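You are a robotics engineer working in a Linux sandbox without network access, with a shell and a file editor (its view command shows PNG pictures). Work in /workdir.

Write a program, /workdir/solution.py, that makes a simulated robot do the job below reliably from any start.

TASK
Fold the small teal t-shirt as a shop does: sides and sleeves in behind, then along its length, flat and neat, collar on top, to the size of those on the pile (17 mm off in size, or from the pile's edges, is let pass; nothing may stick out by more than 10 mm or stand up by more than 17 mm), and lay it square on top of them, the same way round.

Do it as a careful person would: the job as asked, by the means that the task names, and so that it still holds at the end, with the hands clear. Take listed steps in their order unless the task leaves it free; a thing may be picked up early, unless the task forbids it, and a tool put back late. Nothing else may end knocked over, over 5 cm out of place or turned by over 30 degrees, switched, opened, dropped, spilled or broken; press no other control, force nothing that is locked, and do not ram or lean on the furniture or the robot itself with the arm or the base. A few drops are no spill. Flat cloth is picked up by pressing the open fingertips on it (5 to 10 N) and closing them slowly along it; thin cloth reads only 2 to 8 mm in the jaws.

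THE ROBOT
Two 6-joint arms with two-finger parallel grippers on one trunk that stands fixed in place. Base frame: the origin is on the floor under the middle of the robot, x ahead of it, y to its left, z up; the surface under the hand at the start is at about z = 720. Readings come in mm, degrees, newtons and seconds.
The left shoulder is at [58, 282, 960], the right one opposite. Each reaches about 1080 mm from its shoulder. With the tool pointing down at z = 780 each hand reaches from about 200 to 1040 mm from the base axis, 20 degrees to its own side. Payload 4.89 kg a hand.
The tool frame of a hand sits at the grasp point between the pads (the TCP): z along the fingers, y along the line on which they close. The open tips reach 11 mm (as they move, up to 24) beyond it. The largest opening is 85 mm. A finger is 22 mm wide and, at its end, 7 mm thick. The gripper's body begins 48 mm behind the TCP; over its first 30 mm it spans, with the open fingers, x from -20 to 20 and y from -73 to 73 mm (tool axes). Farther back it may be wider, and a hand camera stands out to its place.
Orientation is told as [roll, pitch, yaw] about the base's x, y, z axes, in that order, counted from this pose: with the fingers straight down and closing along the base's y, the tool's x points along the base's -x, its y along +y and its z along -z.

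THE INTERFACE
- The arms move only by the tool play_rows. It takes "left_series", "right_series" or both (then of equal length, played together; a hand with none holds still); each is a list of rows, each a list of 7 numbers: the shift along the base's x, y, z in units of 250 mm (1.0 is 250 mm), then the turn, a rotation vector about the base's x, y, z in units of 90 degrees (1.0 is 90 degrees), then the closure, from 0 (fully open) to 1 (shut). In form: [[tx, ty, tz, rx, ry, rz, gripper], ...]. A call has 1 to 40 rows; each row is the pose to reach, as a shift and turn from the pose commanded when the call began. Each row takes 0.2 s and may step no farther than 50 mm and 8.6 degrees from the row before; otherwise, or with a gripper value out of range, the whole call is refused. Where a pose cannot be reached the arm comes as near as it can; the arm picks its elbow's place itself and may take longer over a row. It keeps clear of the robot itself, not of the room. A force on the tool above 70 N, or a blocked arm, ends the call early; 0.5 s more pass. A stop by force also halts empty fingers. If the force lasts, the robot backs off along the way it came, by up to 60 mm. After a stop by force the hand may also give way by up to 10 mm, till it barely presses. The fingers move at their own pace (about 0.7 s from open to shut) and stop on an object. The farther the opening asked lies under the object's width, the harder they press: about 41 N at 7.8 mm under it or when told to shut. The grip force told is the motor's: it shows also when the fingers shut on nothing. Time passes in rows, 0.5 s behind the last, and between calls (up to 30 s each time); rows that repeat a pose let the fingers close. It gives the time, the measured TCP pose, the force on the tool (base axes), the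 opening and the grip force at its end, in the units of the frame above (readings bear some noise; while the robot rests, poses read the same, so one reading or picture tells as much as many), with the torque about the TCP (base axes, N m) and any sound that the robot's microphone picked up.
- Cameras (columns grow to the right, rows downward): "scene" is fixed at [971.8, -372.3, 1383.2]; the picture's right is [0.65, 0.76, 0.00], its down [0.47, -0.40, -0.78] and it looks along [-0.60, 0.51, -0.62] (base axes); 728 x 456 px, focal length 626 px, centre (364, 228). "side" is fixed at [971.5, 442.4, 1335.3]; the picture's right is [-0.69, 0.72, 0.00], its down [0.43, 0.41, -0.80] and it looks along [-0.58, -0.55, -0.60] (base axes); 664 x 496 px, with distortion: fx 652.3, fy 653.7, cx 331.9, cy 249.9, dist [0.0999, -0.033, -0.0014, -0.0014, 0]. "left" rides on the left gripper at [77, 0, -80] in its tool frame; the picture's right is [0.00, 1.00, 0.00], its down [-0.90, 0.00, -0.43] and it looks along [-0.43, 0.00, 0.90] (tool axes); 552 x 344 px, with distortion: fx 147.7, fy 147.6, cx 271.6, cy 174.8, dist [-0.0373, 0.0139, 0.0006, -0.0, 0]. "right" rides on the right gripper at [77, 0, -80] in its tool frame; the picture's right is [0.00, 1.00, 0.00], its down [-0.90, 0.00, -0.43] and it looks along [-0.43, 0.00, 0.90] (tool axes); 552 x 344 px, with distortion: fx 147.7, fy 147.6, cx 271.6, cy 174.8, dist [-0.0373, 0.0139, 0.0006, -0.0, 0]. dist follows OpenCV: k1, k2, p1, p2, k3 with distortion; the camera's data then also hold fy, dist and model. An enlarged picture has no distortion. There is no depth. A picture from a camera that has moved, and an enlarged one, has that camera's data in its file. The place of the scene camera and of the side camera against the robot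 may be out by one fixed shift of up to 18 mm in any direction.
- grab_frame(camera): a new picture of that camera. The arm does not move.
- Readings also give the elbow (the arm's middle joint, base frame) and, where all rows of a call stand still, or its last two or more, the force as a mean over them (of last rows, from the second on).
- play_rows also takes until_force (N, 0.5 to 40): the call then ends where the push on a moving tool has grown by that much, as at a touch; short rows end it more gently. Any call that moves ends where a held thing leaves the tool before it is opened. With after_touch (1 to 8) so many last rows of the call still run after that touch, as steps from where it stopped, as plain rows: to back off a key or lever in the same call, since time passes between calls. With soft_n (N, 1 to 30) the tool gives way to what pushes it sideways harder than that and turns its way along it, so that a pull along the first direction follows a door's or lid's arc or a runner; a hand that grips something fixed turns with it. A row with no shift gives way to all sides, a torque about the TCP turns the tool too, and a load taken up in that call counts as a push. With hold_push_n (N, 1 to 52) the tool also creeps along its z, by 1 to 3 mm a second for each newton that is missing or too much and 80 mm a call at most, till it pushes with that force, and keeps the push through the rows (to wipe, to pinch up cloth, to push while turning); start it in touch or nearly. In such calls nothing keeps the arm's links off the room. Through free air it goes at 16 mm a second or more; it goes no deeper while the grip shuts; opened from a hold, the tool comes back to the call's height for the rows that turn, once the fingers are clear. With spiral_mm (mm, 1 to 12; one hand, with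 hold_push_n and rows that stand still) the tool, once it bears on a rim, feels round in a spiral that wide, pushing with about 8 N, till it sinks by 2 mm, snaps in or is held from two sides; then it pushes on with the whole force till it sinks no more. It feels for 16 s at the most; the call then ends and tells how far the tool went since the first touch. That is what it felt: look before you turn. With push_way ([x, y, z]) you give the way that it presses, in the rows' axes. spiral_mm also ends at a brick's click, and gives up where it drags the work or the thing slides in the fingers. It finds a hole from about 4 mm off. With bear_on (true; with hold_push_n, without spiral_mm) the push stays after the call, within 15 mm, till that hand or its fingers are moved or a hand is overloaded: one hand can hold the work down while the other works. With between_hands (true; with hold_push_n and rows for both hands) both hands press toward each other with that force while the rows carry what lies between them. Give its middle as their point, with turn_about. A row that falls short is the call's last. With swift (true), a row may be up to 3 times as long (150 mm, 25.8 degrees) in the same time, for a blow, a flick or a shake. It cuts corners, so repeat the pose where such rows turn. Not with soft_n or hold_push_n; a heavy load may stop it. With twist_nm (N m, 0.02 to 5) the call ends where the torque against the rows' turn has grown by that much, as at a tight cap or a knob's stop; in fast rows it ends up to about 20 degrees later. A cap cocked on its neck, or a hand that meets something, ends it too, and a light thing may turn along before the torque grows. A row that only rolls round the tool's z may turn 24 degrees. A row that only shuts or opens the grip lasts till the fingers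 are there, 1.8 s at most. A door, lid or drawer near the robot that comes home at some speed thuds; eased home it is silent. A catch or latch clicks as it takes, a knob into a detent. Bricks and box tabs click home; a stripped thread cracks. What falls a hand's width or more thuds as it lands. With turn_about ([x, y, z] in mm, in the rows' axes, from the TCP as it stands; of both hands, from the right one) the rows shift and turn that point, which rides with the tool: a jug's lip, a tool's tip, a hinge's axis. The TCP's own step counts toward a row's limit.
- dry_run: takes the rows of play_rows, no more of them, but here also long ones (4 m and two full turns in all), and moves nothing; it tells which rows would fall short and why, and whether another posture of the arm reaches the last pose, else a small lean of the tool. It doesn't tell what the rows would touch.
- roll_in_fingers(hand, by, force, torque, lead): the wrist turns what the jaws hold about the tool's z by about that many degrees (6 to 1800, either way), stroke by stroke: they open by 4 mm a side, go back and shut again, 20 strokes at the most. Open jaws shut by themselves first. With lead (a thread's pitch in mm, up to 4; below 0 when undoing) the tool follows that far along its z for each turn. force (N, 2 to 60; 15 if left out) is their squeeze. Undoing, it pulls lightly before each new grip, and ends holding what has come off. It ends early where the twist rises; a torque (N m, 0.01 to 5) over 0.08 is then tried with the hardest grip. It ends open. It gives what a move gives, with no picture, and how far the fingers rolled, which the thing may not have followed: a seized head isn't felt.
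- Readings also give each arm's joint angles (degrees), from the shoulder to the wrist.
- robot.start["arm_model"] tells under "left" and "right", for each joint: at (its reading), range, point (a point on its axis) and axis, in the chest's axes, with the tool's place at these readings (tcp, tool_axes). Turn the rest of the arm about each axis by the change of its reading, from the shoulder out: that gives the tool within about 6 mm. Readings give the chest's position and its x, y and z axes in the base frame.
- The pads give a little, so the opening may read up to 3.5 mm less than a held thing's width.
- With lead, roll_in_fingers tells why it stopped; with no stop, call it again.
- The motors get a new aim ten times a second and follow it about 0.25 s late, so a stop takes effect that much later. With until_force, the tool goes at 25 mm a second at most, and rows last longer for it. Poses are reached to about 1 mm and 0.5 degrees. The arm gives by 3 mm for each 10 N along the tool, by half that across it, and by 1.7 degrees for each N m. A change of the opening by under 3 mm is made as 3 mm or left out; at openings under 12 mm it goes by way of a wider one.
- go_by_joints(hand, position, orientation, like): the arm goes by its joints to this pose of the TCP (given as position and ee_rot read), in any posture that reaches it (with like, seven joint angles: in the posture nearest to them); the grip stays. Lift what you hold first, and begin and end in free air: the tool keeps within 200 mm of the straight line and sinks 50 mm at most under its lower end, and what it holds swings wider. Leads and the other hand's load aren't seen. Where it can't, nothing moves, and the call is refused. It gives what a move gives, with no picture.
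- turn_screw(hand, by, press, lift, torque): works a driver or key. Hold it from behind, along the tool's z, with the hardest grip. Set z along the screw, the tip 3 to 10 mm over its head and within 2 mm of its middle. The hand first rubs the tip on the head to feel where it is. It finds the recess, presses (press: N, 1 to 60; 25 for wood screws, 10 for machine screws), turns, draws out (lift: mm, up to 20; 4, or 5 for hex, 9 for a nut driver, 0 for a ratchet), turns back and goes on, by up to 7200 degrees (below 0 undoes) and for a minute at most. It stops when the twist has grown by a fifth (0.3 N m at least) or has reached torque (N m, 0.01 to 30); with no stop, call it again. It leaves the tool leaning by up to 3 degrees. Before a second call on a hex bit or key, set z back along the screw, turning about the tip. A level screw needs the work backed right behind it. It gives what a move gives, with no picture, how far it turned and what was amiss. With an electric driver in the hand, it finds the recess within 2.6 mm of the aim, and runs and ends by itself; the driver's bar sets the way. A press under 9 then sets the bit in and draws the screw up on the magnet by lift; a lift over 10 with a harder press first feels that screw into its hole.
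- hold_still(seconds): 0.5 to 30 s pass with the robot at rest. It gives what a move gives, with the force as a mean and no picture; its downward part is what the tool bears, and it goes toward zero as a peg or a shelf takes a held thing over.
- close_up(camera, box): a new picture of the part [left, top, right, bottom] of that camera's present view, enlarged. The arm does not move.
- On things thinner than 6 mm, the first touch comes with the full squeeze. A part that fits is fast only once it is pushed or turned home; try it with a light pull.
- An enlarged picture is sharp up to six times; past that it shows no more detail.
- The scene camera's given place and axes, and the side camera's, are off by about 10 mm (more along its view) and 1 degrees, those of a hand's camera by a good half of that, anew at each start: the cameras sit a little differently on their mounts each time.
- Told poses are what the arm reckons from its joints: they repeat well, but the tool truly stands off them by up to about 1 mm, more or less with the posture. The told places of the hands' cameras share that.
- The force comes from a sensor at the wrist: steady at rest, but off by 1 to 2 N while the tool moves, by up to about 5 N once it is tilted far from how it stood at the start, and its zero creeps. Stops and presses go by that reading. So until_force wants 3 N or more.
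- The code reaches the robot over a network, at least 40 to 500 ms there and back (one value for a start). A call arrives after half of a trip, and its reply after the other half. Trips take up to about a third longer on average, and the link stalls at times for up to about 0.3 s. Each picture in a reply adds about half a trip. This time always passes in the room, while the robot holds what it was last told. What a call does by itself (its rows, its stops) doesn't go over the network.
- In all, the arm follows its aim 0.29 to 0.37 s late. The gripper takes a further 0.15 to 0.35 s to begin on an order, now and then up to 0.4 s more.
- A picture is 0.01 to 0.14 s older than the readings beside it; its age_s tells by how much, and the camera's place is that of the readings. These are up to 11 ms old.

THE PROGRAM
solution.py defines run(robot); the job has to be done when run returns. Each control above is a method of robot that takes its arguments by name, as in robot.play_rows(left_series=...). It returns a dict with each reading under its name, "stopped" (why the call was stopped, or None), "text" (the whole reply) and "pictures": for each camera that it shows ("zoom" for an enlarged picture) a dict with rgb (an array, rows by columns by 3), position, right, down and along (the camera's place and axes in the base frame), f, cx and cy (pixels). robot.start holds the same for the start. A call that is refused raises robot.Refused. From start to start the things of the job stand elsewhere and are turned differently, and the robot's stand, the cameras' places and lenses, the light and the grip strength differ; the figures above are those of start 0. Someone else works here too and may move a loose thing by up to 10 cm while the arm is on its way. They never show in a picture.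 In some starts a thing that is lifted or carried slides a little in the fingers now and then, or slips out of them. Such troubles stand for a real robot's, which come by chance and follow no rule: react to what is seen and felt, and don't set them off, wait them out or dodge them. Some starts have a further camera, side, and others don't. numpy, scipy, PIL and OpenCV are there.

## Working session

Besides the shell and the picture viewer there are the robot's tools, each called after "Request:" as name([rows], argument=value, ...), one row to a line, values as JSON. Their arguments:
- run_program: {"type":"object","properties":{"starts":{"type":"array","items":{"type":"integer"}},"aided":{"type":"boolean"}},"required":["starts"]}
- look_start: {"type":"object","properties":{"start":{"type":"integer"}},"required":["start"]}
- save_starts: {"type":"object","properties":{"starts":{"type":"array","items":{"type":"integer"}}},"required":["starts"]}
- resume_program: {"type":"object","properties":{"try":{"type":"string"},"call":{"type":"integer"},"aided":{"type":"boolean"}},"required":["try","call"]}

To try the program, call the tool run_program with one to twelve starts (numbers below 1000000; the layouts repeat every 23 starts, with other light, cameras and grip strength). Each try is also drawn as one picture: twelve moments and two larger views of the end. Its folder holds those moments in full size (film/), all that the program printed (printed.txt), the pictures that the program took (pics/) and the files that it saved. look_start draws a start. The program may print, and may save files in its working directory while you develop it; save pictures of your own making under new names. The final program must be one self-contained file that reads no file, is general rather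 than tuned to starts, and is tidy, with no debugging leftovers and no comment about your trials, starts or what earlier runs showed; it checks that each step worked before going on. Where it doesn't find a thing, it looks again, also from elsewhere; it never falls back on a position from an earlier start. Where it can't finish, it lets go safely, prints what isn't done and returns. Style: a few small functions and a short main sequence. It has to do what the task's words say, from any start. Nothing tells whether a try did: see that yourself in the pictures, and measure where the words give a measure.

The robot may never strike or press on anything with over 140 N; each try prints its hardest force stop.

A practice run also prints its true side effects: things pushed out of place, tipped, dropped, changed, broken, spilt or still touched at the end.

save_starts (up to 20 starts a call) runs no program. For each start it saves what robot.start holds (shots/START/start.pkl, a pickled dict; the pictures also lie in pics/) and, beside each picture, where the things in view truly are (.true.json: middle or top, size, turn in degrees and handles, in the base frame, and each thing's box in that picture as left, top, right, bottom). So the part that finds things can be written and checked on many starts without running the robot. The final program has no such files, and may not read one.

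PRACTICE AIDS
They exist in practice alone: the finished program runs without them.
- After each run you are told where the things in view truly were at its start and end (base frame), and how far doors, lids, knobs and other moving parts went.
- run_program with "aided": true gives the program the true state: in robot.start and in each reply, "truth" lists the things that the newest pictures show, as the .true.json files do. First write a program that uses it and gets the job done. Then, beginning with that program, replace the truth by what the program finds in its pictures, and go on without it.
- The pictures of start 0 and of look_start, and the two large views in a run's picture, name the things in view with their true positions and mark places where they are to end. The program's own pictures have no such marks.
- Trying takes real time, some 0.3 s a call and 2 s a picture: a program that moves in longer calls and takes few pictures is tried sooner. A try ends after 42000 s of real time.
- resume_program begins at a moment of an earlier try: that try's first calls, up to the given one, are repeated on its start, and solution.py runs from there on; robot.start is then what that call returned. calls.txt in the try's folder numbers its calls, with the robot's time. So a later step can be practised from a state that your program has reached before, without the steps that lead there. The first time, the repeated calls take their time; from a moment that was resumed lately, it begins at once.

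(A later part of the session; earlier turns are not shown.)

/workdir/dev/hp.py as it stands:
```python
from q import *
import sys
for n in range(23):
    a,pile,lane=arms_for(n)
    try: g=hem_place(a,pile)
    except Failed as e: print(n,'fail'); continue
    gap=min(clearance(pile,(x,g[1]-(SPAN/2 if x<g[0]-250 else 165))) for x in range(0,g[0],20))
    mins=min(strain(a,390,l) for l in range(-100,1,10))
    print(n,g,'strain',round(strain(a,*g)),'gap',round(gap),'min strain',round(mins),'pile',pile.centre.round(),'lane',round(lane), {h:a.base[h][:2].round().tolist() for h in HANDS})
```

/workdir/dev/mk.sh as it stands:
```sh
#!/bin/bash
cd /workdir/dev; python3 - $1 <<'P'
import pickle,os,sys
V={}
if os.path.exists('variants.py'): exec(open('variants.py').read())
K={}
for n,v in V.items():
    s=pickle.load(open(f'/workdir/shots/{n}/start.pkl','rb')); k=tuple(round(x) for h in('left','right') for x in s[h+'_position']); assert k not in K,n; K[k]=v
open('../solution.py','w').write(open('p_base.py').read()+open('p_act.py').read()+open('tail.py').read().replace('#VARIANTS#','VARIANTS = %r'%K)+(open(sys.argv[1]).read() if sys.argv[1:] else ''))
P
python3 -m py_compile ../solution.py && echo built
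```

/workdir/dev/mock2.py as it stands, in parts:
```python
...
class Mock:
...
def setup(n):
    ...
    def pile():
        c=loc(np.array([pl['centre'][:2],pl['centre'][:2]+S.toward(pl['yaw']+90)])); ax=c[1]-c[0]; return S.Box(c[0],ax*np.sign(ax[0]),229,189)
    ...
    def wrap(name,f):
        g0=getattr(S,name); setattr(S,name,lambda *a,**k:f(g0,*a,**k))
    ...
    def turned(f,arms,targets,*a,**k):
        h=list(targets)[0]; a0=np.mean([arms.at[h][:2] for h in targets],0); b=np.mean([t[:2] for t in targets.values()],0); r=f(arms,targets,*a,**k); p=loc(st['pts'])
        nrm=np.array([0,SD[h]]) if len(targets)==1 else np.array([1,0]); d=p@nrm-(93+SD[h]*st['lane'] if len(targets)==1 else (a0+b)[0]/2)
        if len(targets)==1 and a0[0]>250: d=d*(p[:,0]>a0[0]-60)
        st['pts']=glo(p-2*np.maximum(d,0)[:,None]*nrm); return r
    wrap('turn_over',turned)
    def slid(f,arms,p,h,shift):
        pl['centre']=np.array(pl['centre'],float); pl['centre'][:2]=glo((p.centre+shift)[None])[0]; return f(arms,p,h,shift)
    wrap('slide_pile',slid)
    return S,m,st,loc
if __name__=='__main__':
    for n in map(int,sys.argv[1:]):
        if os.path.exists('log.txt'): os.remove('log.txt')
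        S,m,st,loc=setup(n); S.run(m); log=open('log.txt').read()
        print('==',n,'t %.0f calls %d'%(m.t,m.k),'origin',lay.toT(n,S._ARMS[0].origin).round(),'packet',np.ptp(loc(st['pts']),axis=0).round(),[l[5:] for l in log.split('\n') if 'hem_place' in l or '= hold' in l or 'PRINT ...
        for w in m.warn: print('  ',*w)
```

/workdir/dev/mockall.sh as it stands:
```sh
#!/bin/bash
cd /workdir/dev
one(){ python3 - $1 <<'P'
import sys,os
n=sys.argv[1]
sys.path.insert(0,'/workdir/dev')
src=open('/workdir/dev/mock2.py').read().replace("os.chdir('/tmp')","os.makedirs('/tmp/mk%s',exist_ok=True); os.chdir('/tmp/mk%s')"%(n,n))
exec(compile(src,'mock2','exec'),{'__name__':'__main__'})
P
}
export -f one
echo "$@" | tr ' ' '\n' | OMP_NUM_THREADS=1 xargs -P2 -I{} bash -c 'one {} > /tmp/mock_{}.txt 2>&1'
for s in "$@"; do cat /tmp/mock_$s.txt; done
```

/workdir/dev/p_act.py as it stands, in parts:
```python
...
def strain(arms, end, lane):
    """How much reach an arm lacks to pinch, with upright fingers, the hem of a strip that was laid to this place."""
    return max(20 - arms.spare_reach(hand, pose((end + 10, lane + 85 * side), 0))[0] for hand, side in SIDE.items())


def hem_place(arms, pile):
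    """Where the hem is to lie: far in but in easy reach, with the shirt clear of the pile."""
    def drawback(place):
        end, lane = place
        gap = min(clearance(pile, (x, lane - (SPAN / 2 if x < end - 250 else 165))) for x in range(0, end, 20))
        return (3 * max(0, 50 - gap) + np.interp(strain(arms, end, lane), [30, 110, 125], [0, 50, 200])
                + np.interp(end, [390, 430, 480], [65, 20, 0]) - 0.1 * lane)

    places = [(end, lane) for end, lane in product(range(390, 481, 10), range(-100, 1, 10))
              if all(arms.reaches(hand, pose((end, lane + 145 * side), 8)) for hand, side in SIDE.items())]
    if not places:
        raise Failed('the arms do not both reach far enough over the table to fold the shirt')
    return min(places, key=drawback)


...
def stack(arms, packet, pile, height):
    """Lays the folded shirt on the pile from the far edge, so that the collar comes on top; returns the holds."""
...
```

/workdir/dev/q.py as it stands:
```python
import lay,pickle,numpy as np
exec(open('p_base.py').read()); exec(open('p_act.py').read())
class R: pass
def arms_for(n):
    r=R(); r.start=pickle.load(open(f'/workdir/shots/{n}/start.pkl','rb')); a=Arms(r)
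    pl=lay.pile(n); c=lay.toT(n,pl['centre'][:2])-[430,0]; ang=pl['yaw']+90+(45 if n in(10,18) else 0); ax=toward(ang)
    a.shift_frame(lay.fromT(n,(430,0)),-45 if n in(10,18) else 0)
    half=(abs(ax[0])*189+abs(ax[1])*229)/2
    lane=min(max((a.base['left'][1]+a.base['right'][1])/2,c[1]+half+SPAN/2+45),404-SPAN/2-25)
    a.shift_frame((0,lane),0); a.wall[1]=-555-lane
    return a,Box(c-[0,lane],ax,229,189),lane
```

```bash
cd /workdir/dev; python3 - <<'E'
s=open('p_act.py').read()
s=s.replace('''    """Where the hem is to lie: far in but in easy reach, with the shirt clear of the pile."""''','''    """Where the hem is to lie: far in but in easy reach, with the shirt clear of the pile; or else just far in."""''')
s=s.replace('''    return min(places, key=drawback)
''','''    return min([place for place in places if strain(arms, *place) < 125], key=drawback, default=max(places))
''')
open('p_act.py','w').write(s)
s=open('mock2.py').read()
s=s.replace("    wrap('slide_pile',slid)\n","""    wrap('slide_pile',slid)
    def touched(f,arms,spots):
        import inspect
        if any(x.function=='draw_back' for x in inspect.stack()[:5]): st['pts']=glo(loc(st['pts'])-[60,0])
        return f(arms,spots)
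    wrap('touch_down',touched)
""")
open('mock2.py','w').write(s)
E
python3 hp.py | egrep '^(9|13|18|20|15) '; ./mk.sh; time ./mockall.sh 9 13 18 15 20
```

```text
9 (390, -90) strain 108 gap 36 min strain 103 pile [ 294. -405.] lane 125 {'left': [-470.0, 145.0], 'right': [-470.0, -695.0]}
13 (390, -90) strain 110 gap 17 min strain 105 pile [ 227. -412.] lane 134 {'left': [-520.0, 236.0], 'right': [-520.0, -604.0]}
15 (420, 0) strain 106 gap 56 min strain 22 pile [ 277. -363.] lane 134 {'left': [-370.0, 136.0], 'right': [-370.0, -704.0]}
18 (410, 0) strain 157 gap 34 min strain 137 pile [ 286. -354.] lane 134 {'left': [-635.0, 205.0], 'right': [-41.0, -389.0]}
20 (390, 0) strain 108 gap 23 min strain 60 pile [ 237. -356.] lane 134 {'left': [-470.0, 236.0], 'right': [-470.0, -604.0]}
built
== 9 t 307 calls 170 origin [430. 125.] packet [231. 186.] ['hem_place (390, -90)', 'hold -10 45 23 -24 66 0', 'hold -10 45 6 -20 66 0'] 
   137 pat>_stereo>view_from>approach {'wall right 1': (8, 4)}
   139 pat>_stereo>view_from>approach {'wall right 1': (8, 0)}
   143 <module>>pat {'wall right 1': (12, 9)}
   150 pat>_stereo>view_from>approach {'wall right 1': (8, 4)}
   152 pat>_stereo>view_from>approach {'wall right 1': (8, 0)}
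   156 <module>>pat {'wall right 1': (11, 14)}
   157 <module>>pat {'wall right 1': (14, 0)}
   163 pat>_stereo>view_from>approach {'wall right 1': (8, 4)}
   165 pat>_stereo>view_from>approach {'wall right 1': (8, 0)}
== 13 t 298 calls 170 origin [430. 134.] packet [232. 186.] ['hem_place (390, -90)', 'hold -16 45 21 -26 66 0', 'hold -16 45 9 -26 66 0'] 
   126 stack>stack {'arms53': (13, 32)}
   129 stack>stack>let_go {'arms53': (10, 2)}
   130 pat>pat {'arms53': (17, 0)}
== 18 t 323 calls 188 origin [430. 134.] packet [232. 186.] ['hem_place (410, 0)', 'hold 5 3 0 -26 78 65', 'hold 5 3 0 -26 78 23'] 
   24 hang_and_lay {'chest right': (16, 10)}
   25 open_up>hang_and_lay {'chest right': (15, 2)}
   31 hang_and_lay {'chest right': (18, 0)}
   40 hang_and_lay {'chest right': (18, 16)}
   41 lay_out>hang_and_lay {'chest right': (14, 1)}
   64 hang_and_lay {'chest right': (15, 6)}
   65 lay_out>hang_and_lay {'chest right': (14, 4)}
   71 hang_and_lay {'chest right': (14, 0)}
   93 fold_sides>fold_side>fold_side>let_go {'arms30': (18, 4)}
   118 fold>draw_back {'chest right': (17, 8)}
   119 draw_back>look>view_from>approach {'chest right': (18, 0)}
   126 turn_over {'chest right': (13, 13)}
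   127 fold>fold_length>let_go {'chest right': (15, 0)}
   128 fold_length>look>view_from>approach {'chest right': (16, 0)}
   147 stack>stack>let_go {'arms60': (15, 5)}
== 15 t 308 calls 170 origin [430. 134.] packet [231. 186.] ['hem_place (420, 0)', 'hold -5 45 59 -15 66 0', 'hold -5 45 36 -15 66 0'] 
   21 open_up>take_heap>pinch>approach {'arms43': (13, 20)}
   24 hang_and_lay {'arms43': (16, 4)}
   116 bring_in_reach>slid>slide_pile {'wall right 1': (17, 2)}
   117 bring_in_reach>slid>slide_pile {'wall right 1': (14, 3)}
   118 bring_in_reach>slid>slide_pile {'wall right 1': (15, 0)}
   126 stack>stack {'wall right 1': (14, 20)}
   131 pat>pat {'wall right 1': (13, 10)}
   132 pat>pat {'wall right 1': (14, 4)}
   133 pat>pat {'wall right 1': (14, 5)}
   137 pat>_stereo>view_from>approach {'wall right 1': (17, 3)}
   139 pat>_stereo>view_from>approach {'wall right 1': (17, 0)}
   142 <module>>pat {'wall right 1': (14, 11)}
   143 <module>>pat {'wall right 1': (15, 1)}
   150 pat>_stereo>view_from>approach {'wall right 1': (17, 3)}
   152 pat>_stereo>view_from>approach {'wall right 1': (17, 0)}
   155 <module>>pat {'wall right 1': (9, 19)}
   156 <module>>pat {'wall right 1': (13, 5)}
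   157 <module>>pat {'wall right 1': (19, 0)}
   163 pat>_stereo>view_from>approach {'wall right 1': (17, 3)}
   165 pat>_stereo>view_from>approach {'wall right 1': (17, 0)}
== 20 t 278 calls 163 origin [430. 134.] packet [231. 186.] ['hem_place (390, 0)', 'hold 5 45 0 -5 66 0', 'hold 5 45 0 -5 66 0'] 
real	0m19.217s
user	0m31.778s
sys	0m0.493s
```

```bash
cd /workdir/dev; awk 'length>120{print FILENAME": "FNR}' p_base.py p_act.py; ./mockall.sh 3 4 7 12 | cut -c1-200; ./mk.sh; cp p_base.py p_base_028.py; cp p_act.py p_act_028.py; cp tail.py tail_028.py
```

```text
== 3 t 275 calls 163 origin [430.  94.] packet [229. 186.] ['hem_place (450, 0)', 'hold -4 45 0 -14 66 0', 'hold -4 45 0 -14 66 0'] 
== 4 t 277 calls 162 origin [430. 134.] packet [232. 186.] ['hem_place (430, 0)', 'hold 5 45 0 -29 78 0', 'hold 5 45 0 -29 78 0'] 
== 7 t 281 calls 162 origin [430. 134.] packet [232. 186.] ['hem_place (410, -10)', 'hold 5 45 0 -14 66 0', 'hold 5 45 0 -14 66 0'] 
== 12 t 279 calls 163 origin [430. 122.] packet [229. 186.] ['hem_place (430, -40)', 'hold -7 45 0 -17 66 0', 'hold -7 45 0 -17 66 0'] 
built
```

Request:
run_program(starts=[225,248,271,124,147,174,130,158,104,99,119,95], aided=true)

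```text
start 225: the program ran to its end; ended at 323 s after 144 calls; force stops 0; side effects: kt tee on the floor; picture: runs/028_start225/film.png
truly, at the start (base frame, mm): small teal t-shirt middle [471.0, -440.0, 746.0], its own corners (two of the hem, then the upper outer ends) [[472.0, -459.0, 721.0], [510.0, -404.0, 721.0], [533.0, -369.0, 725.0], [432.0, -531.0, 721.0]], the middle of its top edge [575.0, -391.0, 721.0], 24% lying open; raised panel middle [658.0, 14.0, 729.0], turned -135.0 degrees; raised panel middle [723.0, -51.0, 729.0], turned -135.0 degrees; folded t-shirt middle [316.0, -627.0, 772.0], turned -134.0 degrees; folded t-shirt middle [318.0, -627.0, 751.0], turned -133.0 degrees; walnut peg middle [759.0, -160.0, 737.0], turned -135.0 degrees; walnut peg middle [792.0, -127.0, 737.0], turned -135.0 degrees; folded t-shirt middle [316.0, -635.0, 730.0], turned -135.0 degrees; walnut peg middle [825.0, -94.0, 737.0], turned -135.0 degrees; peg holder middle [810.0, -145.0, 729.0], turned -135.0 degrees; walnut peg middle [795.0, -195.0, 737.0], turned -135.0 degrees; walnut peg middle [827.0, -162.0, 737.0], turned -135.0 degrees; walnut peg middle [860.0, -130.0, 737.0], turned -135.0 degrees
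truly, at the end (base frame, mm): small teal t-shirt middle [369.0, -143.0, 20.0], its own corners (two of the hem, then the upper outer ends) [[443.0, -106.0, 2.0], [299.0, -242.0, 11.0], [336.0, -183.0, 3.0], [404.0, -144.0, 4.0]], the middle of its top edge [395.0, -244.0, 2.0], 27% lying open; folded t-shirt middle [307.0, -590.0, 772.0], turned -134.0 degrees; folded t-shirt middle [309.0, -589.0, 751.0], turned -132.0 degrees; walnut peg middle [825.0, -94.0, 737.0], turned -135.0 degrees; walnut peg middle [792.0, -127.0, 737.0], turned -135.0 degrees; walnut peg middle [860.0, -130.0, 737.0], turned -135.0 degrees; folded t-shirt middle [307.0, -598.0, 730.0], turned -135.0 degrees; walnut peg middle [827.0, -162.0, 737.0], turned -135.0 degrees; walnut peg middle [759.0, -160.0, 737.0], turned -135.0 degrees; peg holder middle [810.0, -145.0, 729.0], turned -135.0 degrees; walnut peg middle [795.0, -195.0, 737.0], turned -135.0 degrees; raised panel middle [723.0, -51.0, 729.0], turned -135.0 degrees

start 248: the program ran to its end; ended at 309 s after 143 calls; force stops 0; side effects: kt tee on the floor; picture: runs/028_start248/film.png
truly, at the start (base frame, mm): small teal t-shirt middle [471.0, -440.0, 746.0], its own corners (two of the hem, then the upper outer ends) [[472.0, -459.0, 721.0], [510.0, -404.0, 721.0], [533.0, -369.0, 725.0], [432.0, -531.0, 721.0]], the middle of its top edge [575.0, -391.0, 721.0], 24% lying open; raised panel middle [658.0, 14.0, 729.0], turned -135.0 degrees; folded t-shirt middle [316.0, -627.0, 772.0], turned -134.0 degrees; raised panel middle [723.0, -51.0, 729.0], turned -135.0 degrees; folded t-shirt middle [318.0, -627.0, 751.0], turned -133.0 degrees; folded t-shirt middle [316.0, -635.0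, 730.0], turned -135.0 degrees; walnut peg middle [759.0, -160.0, 737.0], turned -135.0 degrees; walnut peg middle [792.0, -127.0, 737.0], turned -135.0 degrees; walnut peg middle [825.0, -94.0, 737.0], turned -135.0 degrees; walnut peg middle [795.0, -195.0, 737.0], turned -135.0 degrees; peg holder middle [810.0, -145.0, 729.0], turned -135.0 degrees; walnut peg middle [827.0, -162.0, 737.0], turned -135.0 degrees; walnut peg middle [860.0, -130.0, 737.0], turned -135.0 degrees
truly, at the end (base frame, mm): small teal t-shirt middle [358.0, -172.0, 18.0], its own corners (two of the hem, then the upper outer ends) [[483.0, -77.0, 2.0], [331.0, -198.0, 1.0], [347.0, -187.0, 1.0], [385.0, -232.0, 11.0]], the middle of its top edge [439.0, -217.0, 2.0], 28% lying open; folded t-shirt middle [306.0, -589.0, 772.0], turned -134.0 degrees; folded t-shirt middle [308.0, -589.0, 751.0], turned -132.0 degrees; walnut peg middle [825.0, -94.0, 737.0], turned -135.0 degrees; walnut peg middle [792.0, -127.0, 737.0], turned -135.0 degrees; walnut peg middle [860.0, -130.0, 737.0], turned -135.0 degrees; folded t-shirt middle [306.0, -597.0, 730.0], turned -135.0 degrees; walnut peg middle [827.0, -162.0, 737.0], turned -135.0 degrees; walnut peg middle [759.0, -160.0, 737.0], turned -135.0 degrees; peg holder middle [810.0, -145.0, 729.0], turned -135.0 degrees; walnut peg middle [795.0, -195.0, 737.0], turned -135.0 degrees; raised panel middle [723.0, -51.0, 729.0], turned -135.0 degrees; raised panel middle [658.0, 14.0, 729.0], turned -135.0 degrees

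start 271: the program ran to its end; ended at 440 s after 186 calls; force stops 0; side effects: none; picture: runs/028_start271/film.png
truly, at the start (base frame, mm): small teal t-shirt middle [471.0, -440.0, 746.0], its own corners (two of the hem, then the upper outer ends) [[472.0, -459.0, 721.0], [510.0, -404.0, 721.0], [533.0, -369.0, 725.0], [432.0, -531.0, 721.0]], the middle of its top edge [575.0, -391.0, 721.0], 24% lying open; folded t-shirt middle [316.0, -627.0, 772.0], turned -134.0 degrees; folded t-shirt middle [318.0, -627.0, 751.0], turned -133.0 degrees; raised panel middle [658.0, 14.0, 729.0], turned -135.0 degrees; folded t-shirt middle [316.0, -635.0, 730.0], turned -135.0 degrees; raised panel middle [723.0, -51.0, 729.0], turned -135.0 degrees; walnut peg middle [759.0, -160.0, 737.0], turned -135.0 degrees; walnut peg middle [792.0, -127.0, 737.0], turned -135.0 degrees; walnut peg middle [795.0, -195.0, 737.0], turned -135.0 degrees; peg holder middle [810.0, -145.0, 729.0], turned -135.0 degrees
truly, at the end (base frame, mm): small teal t-shirt middle [289.0, -571.0, 795.0], its own corners (two of the hem, then the upper outer ends) [[392.0, -570.0, 786.0], [304.0, -635.0, 784.0], [311.0, -630.0, 783.0], [306.0, -624.0, 802.0]], the middle of its top edge [370.0, -669.0, 784.0], 29% lying open; folded t-shirt middle [307.0, -590.0, 772.0], turned -134.0 degrees; folded t-shirt middle [309.0, -590.0, 751.0], turned -132.0 degrees; walnut peg middle [825.0, -94.0, 737.0], turned -135.0 degrees; walnut peg middle [792.0, -127.0, 737.0], turned -135.0 degrees; walnut peg middle [860.0, -130.0, 737.0], turned -135.0 degrees; walnut peg middle [827.0, -162.0, 737.0], turned -135.0 degrees; folded t-shirt middle [307.0, -599.0, 730.0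], turned -135.0 degrees; walnut peg middle [759.0, -160.0, 737.0], turned -135.0 degrees; peg holder middle [810.0, -145.0, 729.0], turned -135.0 degrees; walnut peg middle [795.0, -195.0, 737.0], turned -135.0 degrees; raised panel middle [723.0, -51.0, 729.0], turned -135.0 degrees; raised panel middle [658.0, 14.0, 729.0], turned -135.0 degrees

start 124: the program ran to its end; ended at 430 s after 198 calls; force stops 0; side effects: none; picture: runs/028_start124/film.png
truly, at the start (base frame, mm): small teal t-shirt middle [805.0, 252.0, 746.0], its own corners (two of the hem, then the upper outer ends) [[819.0, 239.0, 721.0], [811.0, 306.0, 721.0], [805.0, 347.0, 725.0], [836.0, 158.0, 721.0]], the middle of its top edge [851.0, 358.0, 721.0], 24% lying open; raised panel middle [605.0, 625.0, 729.0], turned -90.0 degrees; raised panel middle [697.0, 625.0, 729.0], turned -90.0 degrees; walnut peg middle [800.0, 574.0, 737.0], turned -90.0 degrees; folded t-shirt middle [824.0, -130.0, 772.0], turned -79.0 degrees; folded t-shirt middle [824.0, -125.0, 751.0], turned -78.0 degrees; walnut peg middle [800.0, 620.0, 737.0], turned -90.0 degrees; walnut peg middle [850.0, 574.0, 737.0], turned -90.0 degrees; folded t-shirt middle [831.0, -130.0, 730.0], turned -81.0 degrees; peg holder middle [825.0, 620.0, 729.0], turned -90.0 degrees; walnut peg middle [800.0, 666.0, 737.0], turned -90.0 degrees; walnut peg middle [850.0, 620.0, 737.0], turned -90.0 degrees; walnut peg middle [850.0, 666.0, 737.0], turned -90.0 degrees
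truly, at the end (base frame, mm): small teal t-shirt middle [815.0, -114.0, 793.0], its own corners (two of the hem, then the upper outer ends) [[895.0, -62.0, 791.0], [918.0, -169.0, 787.0], [885.0, -108.0, 786.0], [872.0, -67.0, 792.0]], the middle of its top edge [924.0, -92.0, 784.0], 28% lying open; folded t-shirt middle [822.0, -110.0, 772.0], turned -81.0 degrees; folded t-shirt middle [824.0, -105.0, 751.0], turned -79.0 degrees; walnut peg middle [800.0, 666.0, 737.0], turned -90.0 degrees; walnut peg middle [800.0, 620.0, 737.0], turned -90.0 degrees; walnut peg middle [850.0, 666.0, 737.0], turned -90.0 degrees; walnut peg middle [850.0, 620.0, 737.0], turned -90.0 degrees; folded t-shirt middle [831.0, -109.0, 730.0], turned -81.0 degrees; walnut peg middle [800.0, 574.0, 737.0], turned -90.0 degrees; peg holder middle [825.0, 620.0, 729.0], turned -90.0 degrees; walnut peg middle [850.0, 574.0, 737.0], turned -90.0 degrees; raised panel middle [697.0, 625.0, 729.0], turned -90.0 degrees; raised panel middle [605.0, 625.0, 729.0], turned -90.0 degrees

start 147: the program ran to its end; ended at 394 s after 183 calls; force stops 0; side effects: none; picture: runs/028_start147/film.png
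truly, at the start (base frame, mm): small teal t-shirt middle [805.0, 252.0, 746.0], its own corners (two of the hem, then the upper outer ends) [[819.0, 239.0, 721.0], [811.0, 306.0, 721.0], [805.0, 347.0, 725.0], [836.0, 158.0, 721.0]], the middle of its top edge [851.0, 358.0, 721.0], 24% lying open; raised panel middle [605.0, 625.0, 729.0], turned -90.0 degrees; raised panel middle [697.0, 625.0, 729.0], turned -90.0 degrees; walnut peg middle [800.0, 574.0, 737.0], turned -90.0 degrees; walnut peg middle [800.0, 620.0, 737.0], turned -90.0 degrees; walnut peg middle [850.0, 574.0, 737.0], turned -90.0 degrees; walnut peg middle [800.0, 666.0, 737.0], turned -90.0 degrees; folded t-shirt middle [824.0, -130.0, 772.0], turned -79.0 degrees; peg holder middle [825.0, 620.0, 729.0], turned -90.0 degrees; walnut peg middle [850.0, 620.0, 737.0], turned -90.0 degrees; folded t-shirt middle [824.0, -125.0, 751.0], turned -78.0 degrees; walnut peg middle [850.0, 666.0, 737.0], turned -90.0 degrees; folded t-shirt middle [831.0, -130.0, 730.0], turned -81.0 degrees
truly, at the end (base frame, mm): small teal t-shirt middle [816.0, -119.0, 793.0], its own corners (two of the hem, then the upper outer ends) [[905.0, -27.0, 787.0], [912.0, -177.0, 786.0], [881.0, -106.0, 786.0], [859.0, -171.0, 802.0]], the middle of its top edge [929.0, -78.0, 784.0], 29% lying open; folded t-shirt middle [826.0, -117.0, 772.0], turned -80.0 degrees; folded t-shirt middle [826.0, -112.0, 751.0], turned -79.0 degrees; walnut peg middle [850.0, 620.0, 737.0], turned -90.0 degrees; walnut peg middle [800.0, 574.0, 737.0], turned -90.0 degrees; folded t-shirt middle [833.0, -118.0, 730.0], turned -82.0 degrees; peg holder middle [825.0, 620.0, 729.0], turned -90.0 degrees; walnut peg middle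 [850.0, 574.0, 737.0], turned -90.0 degrees; raised panel middle [697.0, 625.0, 729.0], turned -90.0 degrees; raised panel middle [605.0, 625.0, 729.0], turned -90.0 degrees

start 174: the program ran to its end; ended at 349 s after 172 calls; force stops 0; side effects: none; picture: runs/028_start174/film.png
truly, at the start (base frame, mm): small teal t-shirt middle [784.0, 91.0, 746.0], its own corners (two of the hem, then the upper outer ends) [[801.0, 82.0, 721.0], [775.0, 144.0, 721.0], [758.0, 182.0, 725.0], [840.0, 9.0, 721.0]], the middle of its top edge [799.0, 205.0, 721.0], 24% lying open; folded t-shirt middle [807.0, -228.0, 772.0], turned -59.0 degrees; folded t-shirt middle [805.0, -233.0, 751.0], turned -58.0 degrees; folded t-shirt middle [814.0, -235.0, 730.0], turned -61.0 degrees
truly, at the end (base frame, mm): small teal t-shirt middle [798.0, -231.0, 792.0], its own corners (two of the hem, then the upper outer ends) [[831.0, -103.0, 786.0], [901.0, -233.0, 786.0], [871.0, -210.0, 788.0], [859.0, -266.0, 799.0]], the middle of its top edge [896.0, -160.0, 784.0], 30% lying open; folded t-shirt middle [807.0, -228.0, 772.0], turned -59.0 degrees; folded t-shirt middle [805.0, -233.0, 751.0], turned -58.0 degrees; walnut peg middle [850.0, 566.0, 737.0], turned -90.0 degrees; walnut peg middle [850.0, 520.0, 737.0], turned -90.0 degrees; walnut peg middle [900.0, 566.0, 737.0], turned -90.0 degrees; folded t-shirt middle [814.0, -235.0, 730.0], turned -61.0 degrees; walnut peg middle [900.0, 520.0, 737.0], turned -90.0 degrees; walnut peg middle [850.0, 474.0, 737.0], turned -90.0 degrees; peg holder middle [875.0, 520.0, 729.0], turned -90.0 degrees; walnut peg middle [900.0, 474.0, 737.0], turned -90.0 degrees; raised panel middle [747.0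, 525.0, 729.0], turned -90.0 degrees; raised panel middle [655.0, 525.0, 729.0], turned -90.0 degrees

start 130: the program ran to its end; ended at 454 s after 187 calls; force stops 0; side effects: none; picture: runs/028_start130/film.png
truly, at the start (base frame, mm): small teal t-shirt middle [719.0, 147.0, 746.0], its own corners (two of the hem, then the upper outer ends) [[738.0, 148.0, 721.0], [683.0, 187.0, 721.0], [649.0, 211.0, 725.0], [810.0, 107.0, 721.0]], the middle of its top edge [672.0, 252.0, 721.0], 24% lying open; folded t-shirt middle [707.0, -79.0, 772.0], turned -57.0 degrees; folded t-shirt middle [704.0, -84.0, 751.0], turned -56.0 degrees; folded t-shirt middle [713.0, -86.0, 730.0], turned -59.0 degrees; raised panel middle [505.0, 625.0, 729.0], turned -90.0 degrees; raised panel middle [597.0, 625.0, 729.0], turned -90.0 degrees; walnut peg middle [700.0, 574.0, 737.0], turned -90.0 degrees; walnut peg middle [700.0, 620.0, 737.0], turned -90.0 degrees
truly, at the end (base frame, mm): small teal t-shirt middle [694.0, -50.0, 794.0], its own corners (two of the hem, then the upper outer ends) [[779.0, 3.0, 784.0], [790.0, -50.0, 786.0], [707.0, 27.0, 791.0], [744.0, -85.0, 802.0]], the middle of its top edge [791.0, 8.0, 784.0], 26% lying open; folded t-shirt middle [708.0, -41.0, 772.0], turned -64.0 degrees; folded t-shirt middle [706.0, -47.0, 751.0], turned -63.0 degrees; walnut peg middle [700.0, 666.0, 737.0], turned -90.0 degrees; walnut peg middle [700.0, 620.0, 737.0], turned -90.0 degrees; walnut peg middle [750.0, 666.0, 737.0], turned -90.0 degrees; walnut peg middle [750.0, 620.0, 737.0], turned -90.0 degrees; folded t-shirt middle [715.0, -49.0, 730.0], turned -66.0 degrees; walnut peg middle [700.0, 574.0, 737.0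], turned -90.0 degrees; peg holder middle [725.0, 620.0, 729.0], turned -90.0 degrees; walnut peg middle [750.0, 574.0, 737.0], turned -90.0 degrees; raised panel middle [597.0, 625.0, 729.0], turned -90.0 degrees; raised panel middle [505.0, 625.0, 729.0], turned -90.0 degrees

start 158: the program ran to its end; ended at 413 s after 195 calls; force stops 0; side effects: none; picture: runs/028_start158/film.png
truly, at the start (base frame, mm): small teal t-shirt middle [731.0, 65.0, 746.0], its own corners (two of the hem, then the upper outer ends) [[750.0, 61.0, 721.0], [708.0, 113.0, 721.0], [682.0, 146.0, 725.0], [807.0, 1.0, 721.0]], the middle of its top edge [715.0, 179.0, 721.0], 24% lying open; raised panel middle [697.0, 525.0, 729.0], turned -90.0 degrees; raised panel middle [605.0, 525.0, 729.0], turned -90.0 degrees; walnut peg middle [800.0, 474.0, 737.0], turned -90.0 degrees; folded t-shirt middle [767.0, -172.0, 772.0], turned -102.0 degrees; walnut peg middle [800.0, 520.0, 737.0], turned -90.0 degrees; folded t-shirt middle [764.0, -179.0, 751.0], turned -101.0 degrees; walnut peg middle [800.0, 566.0, 737.0], turned -90.0 degrees; walnut peg middle [850.0, 474.0, 737.0], turned -90.0 degrees; peg holder middle [825.0, 520.0, 729.0], turned -90.0 degrees; walnut peg middle [850.0, 520.0, 737.0], turned -90.0 degrees; folded t-shirt middle [769.0, -184.0, 730.0], turned -103.0 degrees; walnut peg middle [850.0, 566.0, 737.0], turned -90.0 degrees
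truly, at the end (base frame, mm): small teal t-shirt middle [754.0, -170.0, 794.0], its own corners (two of the hem, then the upper outer ends) [[847.0, -150.0, 787.0], [835.0, -228.0, 788.0], [806.0, -186.0, 788.0], [828.0, -177.0, 791.0]], the middle of its top edge [862.0, -208.0, 784.0], 27% lying open; folded t-shirt middle [767.0, -172.0, 772.0], turned -102.0 degrees; folded t-shirt middle [764.0, -179.0, 751.0], turned -101.0 degrees; walnut peg middle [800.0, 566.0, 737.0], turned -90.0 degrees; walnut peg middle [800.0, 520.0, 737.0], turned -90.0 degrees; walnut peg middle [850.0, 566.0, 737.0], turned -90.0 degrees; walnut peg middle [850.0, 520.0, 737.0], turned -90.0 degrees; folded t-shirt middle [769.0, -184.0, 730.0], turned -103.0 degrees; walnut peg middle [800.0, 474.0, 737.0], turned -90.0 degrees; peg holder middle [825.0, 520.0, 729.0], turned -90.0 degrees; walnut peg middle [850.0, 474.0, 737.0], turned -90.0 degrees; raised panel middle [697.0, 525.0, 729.0], turned -90.0 degrees; raised panel middle [605.0, 525.0, 729.0], turned -90.0 degrees

start 104: the program ran to its end; ended at 389 s after 169 calls; force stops 0; side effects: none; picture: runs/028_start104/film.png
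truly, at the start (base frame, mm): small teal t-shirt middle [760.0, 11.0, 746.0], its own corners (two of the hem, then the upper outer ends) [[779.0, 11.0, 721.0], [726.0, 52.0, 721.0], [692.0, 77.0, 725.0], [848.0, -33.0, 721.0]], the middle of its top edge [717.0, 118.0, 721.0], 24% lying open; folded t-shirt middle [752.0, -337.0, 772.0], turned -76.0 degrees; folded t-shirt middle [752.0, -334.0, 751.0], turned -75.0 degrees; folded t-shirt middle [760.0, -336.0, 730.0], turned -78.0 degrees; raised panel middle [555.0, 425.0, 729.0], turned -90.0 degrees; raised panel middle [647.0, 425.0, 729.0], turned -90.0 degrees; walnut peg middle [750.0, 374.0, 737.0], turned -90.0 degrees; walnut peg middle [750.0, 420.0, 737.0], turned -90.0 degrees; walnut peg middle [800.0, 374.0, 737.0], turned -90.0 degrees; peg holder middle [775.0, 420.0, 729.0], turned -90.0 degrees; walnut peg middle [750.0, 466.0, 737.0], turned -90.0 degrees; walnut peg middle [800.0, 420.0, 737.0], turned -90.0 degrees; walnut peg middle [800.0, 466.0, 737.0], turned -90.0 degrees
truly, at the end (base frame, mm): small teal t-shirt middle [744.0, -338.0, 793.0], its own corners (two of the hem, then the upper outer ends) [[821.0, -283.0, 788.0], [838.0, -349.0, 789.0], [807.0, -343.0, 790.0], [799.0, -292.0, 792.0]], the middle of its top edge [856.0, -321.0, 784.0], 29% lying open; folded t-shirt middle [752.0, -337.0, 772.0], turned -76.0 degrees; folded t-shirt middle [752.0, -334.0, 751.0], turned -75.0 degrees; walnut peg middle [750.0, 420.0, 737.0], turned -90.0 degrees; walnut peg middle [800.0, 466.0, 737.0], turned -90.0 degrees; walnut peg middle [800.0, 420.0, 737.0], turned -90.0 degrees; walnut peg middle [750.0, 374.0, 737.0], turned -90.0 degrees; folded t-shirt middle [760.0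, -336.0, 730.0], turned -78.0 degrees; peg holder middle [775.0, 420.0, 729.0], turned -90.0 degrees; walnut peg middle [800.0, 374.0, 737.0], turned -90.0 degrees; raised panel middle [647.0, 425.0, 729.0], turned -90.0 degrees; raised panel middle [555.0, 425.0, 729.0], turned -90.0 degrees

start 99: the program ran to its end; ended at 366 s after 172 calls; force stops 0; side effects: none; picture: runs/028_start99/film.png
truly, at the start (base frame, mm): small teal t-shirt middle [811.0, 45.0, 746.0], its own corners (two of the hem, then the upper outer ends) [[828.0, 36.0, 721.0], [802.0, 98.0, 721.0], [785.0, 137.0, 725.0], [866.0, -37.0, 721.0]], the middle of its top edge [827.0, 159.0, 721.0], 24% lying open; raised panel middle [605.0, 475.0, 729.0], turned -90.0 degrees; raised panel middle [697.0, 475.0, 729.0], turned -90.0 degrees; walnut peg middle [800.0, 424.0, 737.0], turned -90.0 degrees; walnut peg middle [800.0, 470.0, 737.0], turned -90.0 degrees; walnut peg middle [850.0, 424.0, 737.0], turned -90.0 degrees; peg holder middle [825.0, 470.0, 729.0], turned -90.0 degrees; walnut peg middle [800.0, 516.0, 737.0], turned -90.0 degrees; walnut peg middle [850.0, 470.0, 737.0], turned -90.0 degrees; walnut peg middle [850.0, 516.0, 737.0], turned -90.0 degrees; folded t-shirt middle [842.0, -223.0, 772.0], turned -81.0 degrees; folded t-shirt middle [842.0, -218.0, 751.0], turned -80.0 degrees; folded t-shirt middle [849.0, -222.0, 730.0], turned -83.0 degrees
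truly, at the end (base frame, mm): small teal t-shirt middle [829.0, -229.0, 793.0], its own corners (two of the hem, then the upper outer ends) [[916.0, -181.0, 795.0], [926.0, -269.0, 788.0], [888.0, -222.0, 789.0], [874.0, -273.0, 799.0]], the middle of its top edge [940.0, -206.0, 784.0], 28% lying open; folded t-shirt middle [842.0, -223.0, 772.0], turned -81.0 degrees; folded t-shirt middle [842.0, -218.0, 751.0], turned -80.0 degrees; walnut peg middle [800.0, 516.0, 737.0], turned -90.0 degrees; walnut peg middle [800.0, 470.0, 737.0], turned -90.0 degrees; walnut peg middle [850.0, 516.0, 737.0], turned -90.0 degrees; walnut peg middle [850.0, 470.0, 737.0], turned -90.0 degrees; walnut peg middle [800.0, 424.0, 737.0], turned -90.0 degrees; folded t-shirt middle [849.0, -222.0, 730.0], turned -83.0 degrees; peg holder middle [825.0, 470.0, 729.0], turned -90.0 degrees; walnut peg middle [850.0, 424.0, 737.0], turned -90.0 degrees; raised panel middle [697.0, 475.0, 729.0], turned -90.0 degrees; raised panel middle [605.0, 475.0, 729.0], turned -90.0 degrees

start 119: the program ran to its end; ended at 402 s after 168 calls; force stops 0; side effects: none; picture: runs/028_start119/film.png
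truly, at the start (base frame, mm): small teal t-shirt middle [733.0, -87.0, 746.0], its own corners (two of the hem, then the upper outer ends) [[749.0, -97.0, 721.0], [727.0, -34.0, 721.0], [712.0, 6.0, 725.0], [784.0, -172.0, 721.0]], the middle of its top edge [755.0, 26.0, 721.0], 24% lying open; raised panel middle [605.0, 375.0, 729.0], turned -90.0 degrees; folded t-shirt middle [757.0, -342.0, 772.0], turned -96.0 degrees; folded t-shirt middle [755.0, -346.0, 751.0], turned -95.0 degrees; raised panel middle [697.0, 375.0, 729.0], turned -90.0 degrees; folded t-shirt middle [761.0, -354.0, 730.0], turned -97.0 degrees; walnut peg middle [800.0, 324.0, 737.0], turned -90.0 degrees; walnut peg middle [800.0, 370.0, 737.0], turned -90.0 degrees
truly, at the end (base frame, mm): small teal t-shirt middle [753.0, -345.0, 793.0], its own corners (two of the hem, then the upper outer ends) [[853.0, -289.0, 788.0], [835.0, -400.0, 787.0], [814.0, -344.0, 788.0], [804.0, -392.0, 799.0]], the middle of its top edge [865.0, -362.0, 784.0], 28% lying open; folded t-shirt middle [757.0, -342.0, 772.0], turned -96.0 degrees; folded t-shirt middle [755.0, -346.0, 751.0], turned -95.0 degrees; walnut peg middle [800.0, 416.0, 737.0], turned -90.0 degrees; walnut peg middle [800.0, 370.0, 737.0], turned -90.0 degrees; walnut peg middle [850.0, 416.0, 737.0], turned -90.0 degrees; folded t-shirt middle [761.0, -354.0, 730.0], turned -97.0 degrees; walnut peg middle [850.0, 370.0, 737.0], turned -90.0 degrees; walnut peg middle [800.0, 324.0, 737.0], turned -90.0 degrees; peg holder middle [825.0, 370.0, 729.0], turned -90.0 degrees; walnut peg middle [850.0, 324.0, 737.0], turned -90.0 degrees; raised panel middle [697.0, 375.0, 729.0], turned -90.0 degrees; raised panel middle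 [605.0, 375.0, 729.0], turned -90.0 degrees

start 95: the program ran to its end; ended at 346 s after 167 calls; force stops 0; side effects: none; picture: runs/028_start95/film.png
truly, at the start (base frame, mm): small teal t-shirt middle [656.0, 61.0, 746.0], its own corners (two of the hem, then the upper outer ends) [[673.0, 55.0, 721.0], [638.0, 112.0, 721.0], [616.0, 147.0, 725.0], [723.0, -11.0, 721.0]], the middle of its top edge [653.0, 176.0, 721.0], 24% lying open; folded t-shirt middle [639.0, -298.0, 772.0], turned -94.0 degrees; folded t-shirt middle [638.0, -300.0, 751.0], turned -93.0 degrees; walnut peg middle [700.0, 424.0, 737.0], turned -90.0 degrees; folded t-shirt middle [643.0, -308.0, 730.0], turned -96.0 degrees; raised panel middle [597.0, 475.0, 729.0], turned -90.0 degrees; walnut peg middle [750.0, 424.0, 737.0], turned -90.0 degrees; walnut peg middle [700.0, 470.0, 737.0], turned -90.0 degrees; raised panel middle [505.0, 475.0, 729.0], turned -90.0 degrees; peg holder middle [725.0, 470.0, 729.0], turned -90.0 degrees; walnut peg middle [750.0, 470.0, 737.0], turned -90.0 degrees; walnut peg middle [700.0, 516.0, 737.0], turned -90.0 degrees; walnut peg middle [750.0, 516.0, 737.0], turned -90.0 degrees
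truly, at the end (base frame, mm): small teal t-shirt middle [630.0, -301.0, 793.0], its own corners (two of the hem, then the upper outer ends) [[741.0, -268.0, 787.0], [718.0, -329.0, 792.0], [690.0, -322.0, 796.0], [670.0, -362.0, 797.0]], the middle of its top edge [740.0, -296.0, 785.0], 27% lying open; folded t-shirt middle [639.0, -298.0, 772.0], turned -94.0 degrees; folded t-shirt middle [638.0, -300.0, 751.0], turned -93.0 degrees; walnut peg middle [700.0, 470.0, 737.0], turned -90.0 degrees; walnut peg middle [700.0, 516.0, 737.0], turned -90.0 degrees; walnut peg middle [700.0, 424.0, 737.0], turned -90.0 degrees; walnut peg middle [750.0, 470.0, 737.0], turned -90.0 degrees; walnut peg middle [750.0, 516.0, 737.0], turned -90.0 degrees; walnut peg middle [750.0, 424.0, 737.0], turned -90.0 degrees; folded t-shirt middle [643.0, -308.0, 730.0], turned -96.0 degrees; peg holder middle [725.0, 470.0, 729.0], turned -90.0 degrees; raised panel middle [597.0, 475.0, 729.0], turned -90.0 degrees; raised panel middle [505.0, 475.0, 729.0], turned -90.0 degrees
```

```bash
cd /workdir/dev; cat lg.sh; for s in 225 248 271 124 147 174 130 158 104 99 119 95; do echo "== $s: $(grep -E 'PRINT|hem_place|Traceback|lies_smooth' ../runs/028_start$s/log.txt | tr -s ' ' | tr '\n' ';' | cut -c1-330)"; done; tail -62 ../runs/028_start225/log.txt | cut -c1-230
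```

```text
#!/bin/bash
f=/workdir/runs/$1/log.txt; [ -f $f ] || f=$(ls /workdir/runs/$1*/log.txt|head -1)
sed 's/\[\[//;s/\]\]//;s/, / /g;s/np.float64//g' $f | grep -v -e close_up -e seen_closely -e KEY -e FRAME -e grab_frame -e 'view_from' -e ' dry ' | cut -c1-170
== 225:  = hem_place (410, 0); = lies_smooth True;PRINT Not done: the cloth could not be pinched;
== 248:  = hem_place (410, 0); = lies_smooth True;PRINT Not done: the cloth could not be pinched;
== 271:  = hem_place (410, 0); = lies_smooth True;PRINT Not done: the shirt lies on the pile, but is off the pile's size or edges;
== 124:  = hem_place (390, -90); = lies_smooth False; = lies_smooth True;
== 147:  = hem_place (390, -90); = lies_smooth True;
== 174:  = hem_place (390, -90); = lies_smooth True;
== 130:  = hem_place (420, 0); = lies_smooth True;
== 158:  = hem_place (390, 0); = lies_smooth False; = lies_smooth True;
== 104:  = hem_place (430, -40); = lies_smooth True;
== 99:  = hem_place (410, 0); = lies_smooth True;
== 119:  = hem_place (430, 0); = lies_smooth True;
== 95:  = hem_place (450, 0); = lies_smooth True;
      T [[417, -5, 17], [426, -24, 23], [89, 16, 30], [73, 29, 22]] neck [17, 24, 2] open 0.48 top 760.0
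106 [2483s t=224.0] fold_side>fold_side>fold_sleeve r[96 16 25 -3 -2 -45] F[-1.3 1.0 1.7] w3.1  
      T [[417, -5, 17], [426, -24, 23], [90, 19, 30], [72, 26, 16]] neck [17, 24, 2] open 0.48 top 757.0
107 [2508s t=226.1] fold>fold_sides>fold_side>fold_side>let_go r[97 49 94 -3 -2 -45] F[-0.8 0.8 1.6] w28.3  
      T [[417, -5, 17], [427, -25, 23], [91, 17, 39], [73, 62, 22]] neck [17, 26, 2] open 0.48 top 766.0
108 [2510s t=229.5] fold_side>fold_side>look>view_from>approach l[250 385 301 0 10 2] F[-0.2 0.0 0.2] w84.8 r[222 -7 385 0 0 0] F[-0.9 0.7 -0.5] w85.1  
109 close_up right fold_sides>fold_side>fold_side>look>view_from
   = bounds [66, 70, 75, 78, 79, 80]
110 [2514s t=233.7] fold>draw_back>approach l[126 89 83 -90 0 -9] F[0.2 -0.1 0.2] w19.9 r[105 -62 82 90 0 9] F[0.2 -0.4 -0.4] w19.9  
111 [2530s t=235.6] fold>draw_back>touch_down l[127 89 4 -90 0 -9] F[0.4 -0.6 2.8] w19.9 r[105 -62 3 90 0 9] F[0.1 -1.0 1.5] w19.9  
      T [[416, -5, 17], [426, -26, 23], [91, 18, 39], [74, 62, 22]] neck [18, 26, 2] open 0.48 top 766.0
112 [2547s t=236.6] fold>draw_back>touch_down l[127 89 3 -90 0 -9] F[-0.1 0.0 4.2] w19.9 r[105 -62 3 90 0 9] F[-0.4 -1.0 5.1] w19.9  
   = touch_down {'left': 4.0, 'right': 5.5}
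113 [2605s t=240.5] fold>draw_back l[42 101 81 -90 0 -9] F[0.2 -0.6 -0.2] w19.9 r[22 -50 81 90 0 9] F[-0.6 -0.2 -0.8] w19.9  
      T [[332, 3, 17], [342, -18, 23], [5, 26, 39], [-12, 72, 19]] neck [-15, 36, -54] open 0.44 top 766.0
114 [2613s t=247.6] fold>draw_back>look>view_from>approach l[249 385 301 0 10 2] F[0.0 0.0 0.3] w85.1 r[137 11 385 0 0 0] F[0.1 -0.2 -0.1] w85.1  
115 close_up right fold>draw_back>look>view_from
116 [2620s t=254.0] fold>fold_length>pinch>approach l[358 48 110 -141 35 29] F[0.1 1.9 0.1] w34.4 r[341 -63 109 84 -6 10] F[-0.9 0.3 -0.1] w34.4  
117 close_up left fold>fold_length>pinch>seen_closely
   = seen_closely Grip(edge=([360.,  44.]), outward=([ 0.99, -0.11]), yaw=-90, lean=([-0.99, -8.94]))
118 close_up right fold>fold_length>pinch>seen_closely
   = seen_closely Grip(edge=([350., -69.]), outward=([ 0.99, -0.11]), yaw=90, lean=([0.99, 8.94]))
119 [2637s t=256.5] fold>fold_length>pinch>touch_down l[359 48 3 -141 36 29] F[-0.2 1.8 6.5] w34.4 r[345 -64 2 84 -6 10] F[-0.8 1.1 5.8] w34.4  
      T [[334, 3, 17], [343, -17, 23], [5, 26, 39], [-12, 72, 19]] neck [-15, 36, -54] open 0.45 top 766.0
   = touch_down {'left': 6.4, 'right': 5.8999999999999995}
120 [2668s t=258.5] fold>fold_length>pinch l[346 49 17 -141 36 28] F[0.3 1.3 -0.1] w2.0 r[331 -63 16 84 -6 10] F[-0.8 0.5 -1.6] w3.6  
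      T [[337, 4, 25], [340, -19, 40], [6, 27, 39], [-12, 72, 19]] neck [-17, 36, -53] open 0.43 top 766.0
121 [2766s t=265.0] fold>fold_length>turn_over l[-28 85 27 -78 25 -34] F[0.1 -1.4 -1.4] w2.0 r[-52 -20 26 84 27 -16] F[1.1 -0.2 1.3] w3.1  
      T [[-28, 53, 73], [-66, 22, 15], [-39, 25, 2], [-37, 67, -15]] neck [-11, 32, -88] open 0.2 top 793.0
122 [2802s t=268.1] fold>fold_length>let_go l[-62 88 97 -78 22 -37] F[-0.3 -1.6 -1.6] w28.0 r[-85 -17 96 84 24 -19] F[1.0 -0.2 1.6] w28.3  
      T [[6, 109, -718], [0, -89, -709], [-15, -21, -717], [5, 55, -716]] neck [69, -22, -718] open 0.27 top 55.0
123 [2810s t=274.3] fold>fold_length>look>view_from>approach l[250 385 301 0 10 2] F[-0.4 0.2 0.5] w85.1 r[27 25 300 0 0 0] F[-1.1 -0.2 -0.8] w85.1  
124 close_up right fold>fold_length>look>view_from
125 [2812s t=278.4] bring_in_reach>look_at_pile>view_from>approach l[250 385 301 0 10 2] F[0.0 0.5 0.2] w85.1 r[281 -312 380 0 0 0] F[0.4 -0.2 -0.1] w85.1  
126 close_up right bring_in_reach>look_at_pile>view_from
   = look_at_pile Box(centre=([ 282.06, -351.16]), axis=([1.  , 0.03]), length=(226.74897789182864), width=(188.1535041198185))
   = hold 2 3 0 -26 78 62
127 [2816s t=282.7] bring_in_reach>slide_pile>approach l[250 385 301 0 10 2] F[0.1 0.8 0.1] w85.1 r[299 -363 125 2 0 0] F[-0.2 -0.5 -0.1] w85.1  
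128 [2817s t=283.7] bring_in_reach>slide_pile r[299 -363 90 2 0 0] F[-1.2 0.5 -0.4] w85.1  
129 [2820s t=287.6] bring_in_reach>slide_pile r[300 -363 48 2 0 0] F[-0.4 -0.7 -0.2] w85.1 stopped in row 16 (right hand): the force on the tool change 
130 [2827s t=290.5] bring_in_reach>slide_pile r[266 -342 44 2 0 0] F[1.6 -3.9 7.2] w85.7  
131 [2829s t=291.7] bring_in_reach>slide_pile r[263 -341 101 2 0 0] F[-0.3 -0.3 -0.6] w85.1  
132 [2831s t=294.9] slide_pile>look_at_pile>view_from>approach l[250 385 301 0 10 2] F[0.1 0.2 0.0] w85.1 r[244 -288 378 0 0 0] F[-0.2 -0.7 -0.7] w85.1  
133 close_up right bring_in_reach>slide_pile>look_at_pile>view_from
   = look_at_pile Box(centre=([ 247.64, -331.49]), axis=([1.  , 0.05]), length=(228.79773118246592), width=(186.37153760898423))
   = packet Box(centre=array([-40.94616951,  32.77179107]), axis=array([ 0.99388374, -0.11043149]), length=np.float64(77.3757181531169), width=np.float64(175.3774988892688)) Box(centre=array([ 247.64282162, -331.49321   ]), axis=a
   = hold 5 3 0 -26 78 20
134 [2835s t=300.2] stack>stack>lift_packet>pinch>approach l[-7 101 110 -96 -12 -25] F[0.2 -0.6 -0.6] w41.2 r[-24 -33 106 84 -9 6] F[-0.6 -0.6 0.0] w41.2  
135 [2837s t=302.0] stack>lift_packet>pinch>touch_down l[-6 101 3 -96 -11 -25] F[-0.5 -1.6 8.0] w41.7 r[-21 -33 1 84 -8 6] F[-0.4 -5.0 13.9] w42.0  
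   = touch_down {'left': 8.6, 'right': 13.9}
136 [2838s t=304.1] stack>stack>lift_packet>pinch l[-7 101 17 -96 -12 -25] F[0.3 -0.6 -1.0] w0.0 r[-23 -33 13 83 -9 6] F[-1.2 0.4 -1.1] w0.0  
137 [2840s t=306.5] stack>stack>lift_packet>pinch>approach l[-8 101 110 -96 -12 -25] F[0.1 -0.7 -0.4] w41.2 r[-23 -33 107 84 -8 6] F[-1.2 0.6 -0.9] w40.9  
138 [2841s t=308.4] stack>lift_packet>pinch>touch_down l[-9 101 2 -96 -11 -25] F[-0.8 -2.0 6.9] w46.8 r[-24 -32 0 84 -8 6] F[0.7 -3.3 11.7] w47.3  
   = touch_down {'left': 7.300000000000001, 'right': 12.6}
139 [2843s t=310.6] stack>stack>lift_packet>pinch l[-10 101 17 -96 -12 -25] F[-0.1 -0.5 -1.0] w0.0 r[-26 -32 13 83 -8 6] F[-1.8 0.3 -0.5] w0.0  
140 [2845s t=313.1] stack>stack>lift_packet>pinch>approach l[-7 101 110 -96 -12 -25] F[0.5 -0.9 -0.9] w41.7 r[-24 -33 106 83 -8 6] F[-1.0 -0.1 -0.9] w41.2  
141 [2846s t=314.9] stack>lift_packet>pinch>touch_down l[-11 102 2 -96 -11 -25] F[-0.3 -0.9 5.6] w52.1 r[-27 -32 0 83 -8 6] F[0.1 -3.2 12.0] w52.4  
   = touch_down {'left': 6.5, 'right': 12.9}
142 [2847s t=316.9] stack>stack>lift_packet>pinch l[-13 102 16 -96 -12 -25] F[0.2 -0.6 -0.8] w0.0 r[-29 -32 13 83 -8 6] F[-0.7 0.4 -0.7] w0.0  
PRINT Not done: the cloth could not be pinched
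143 [2848s t=318.8] _run_code>withdraw l[-13 101 16 -96 -12 -25] F[0.1 -0.5 -1.0] w40.0 r[-29 -32 13 83 -9 6] F[-0.7 0.4 -0.7] w40.0  
144 [2851s t=323.2] _run_code>withdraw l[250 385 301 0 10 2] F[0.0 0.2 -0.1] w85.1 r[248 -384 297 0 0 0] F[-0.5 0.3 0.2] w85.1  
```

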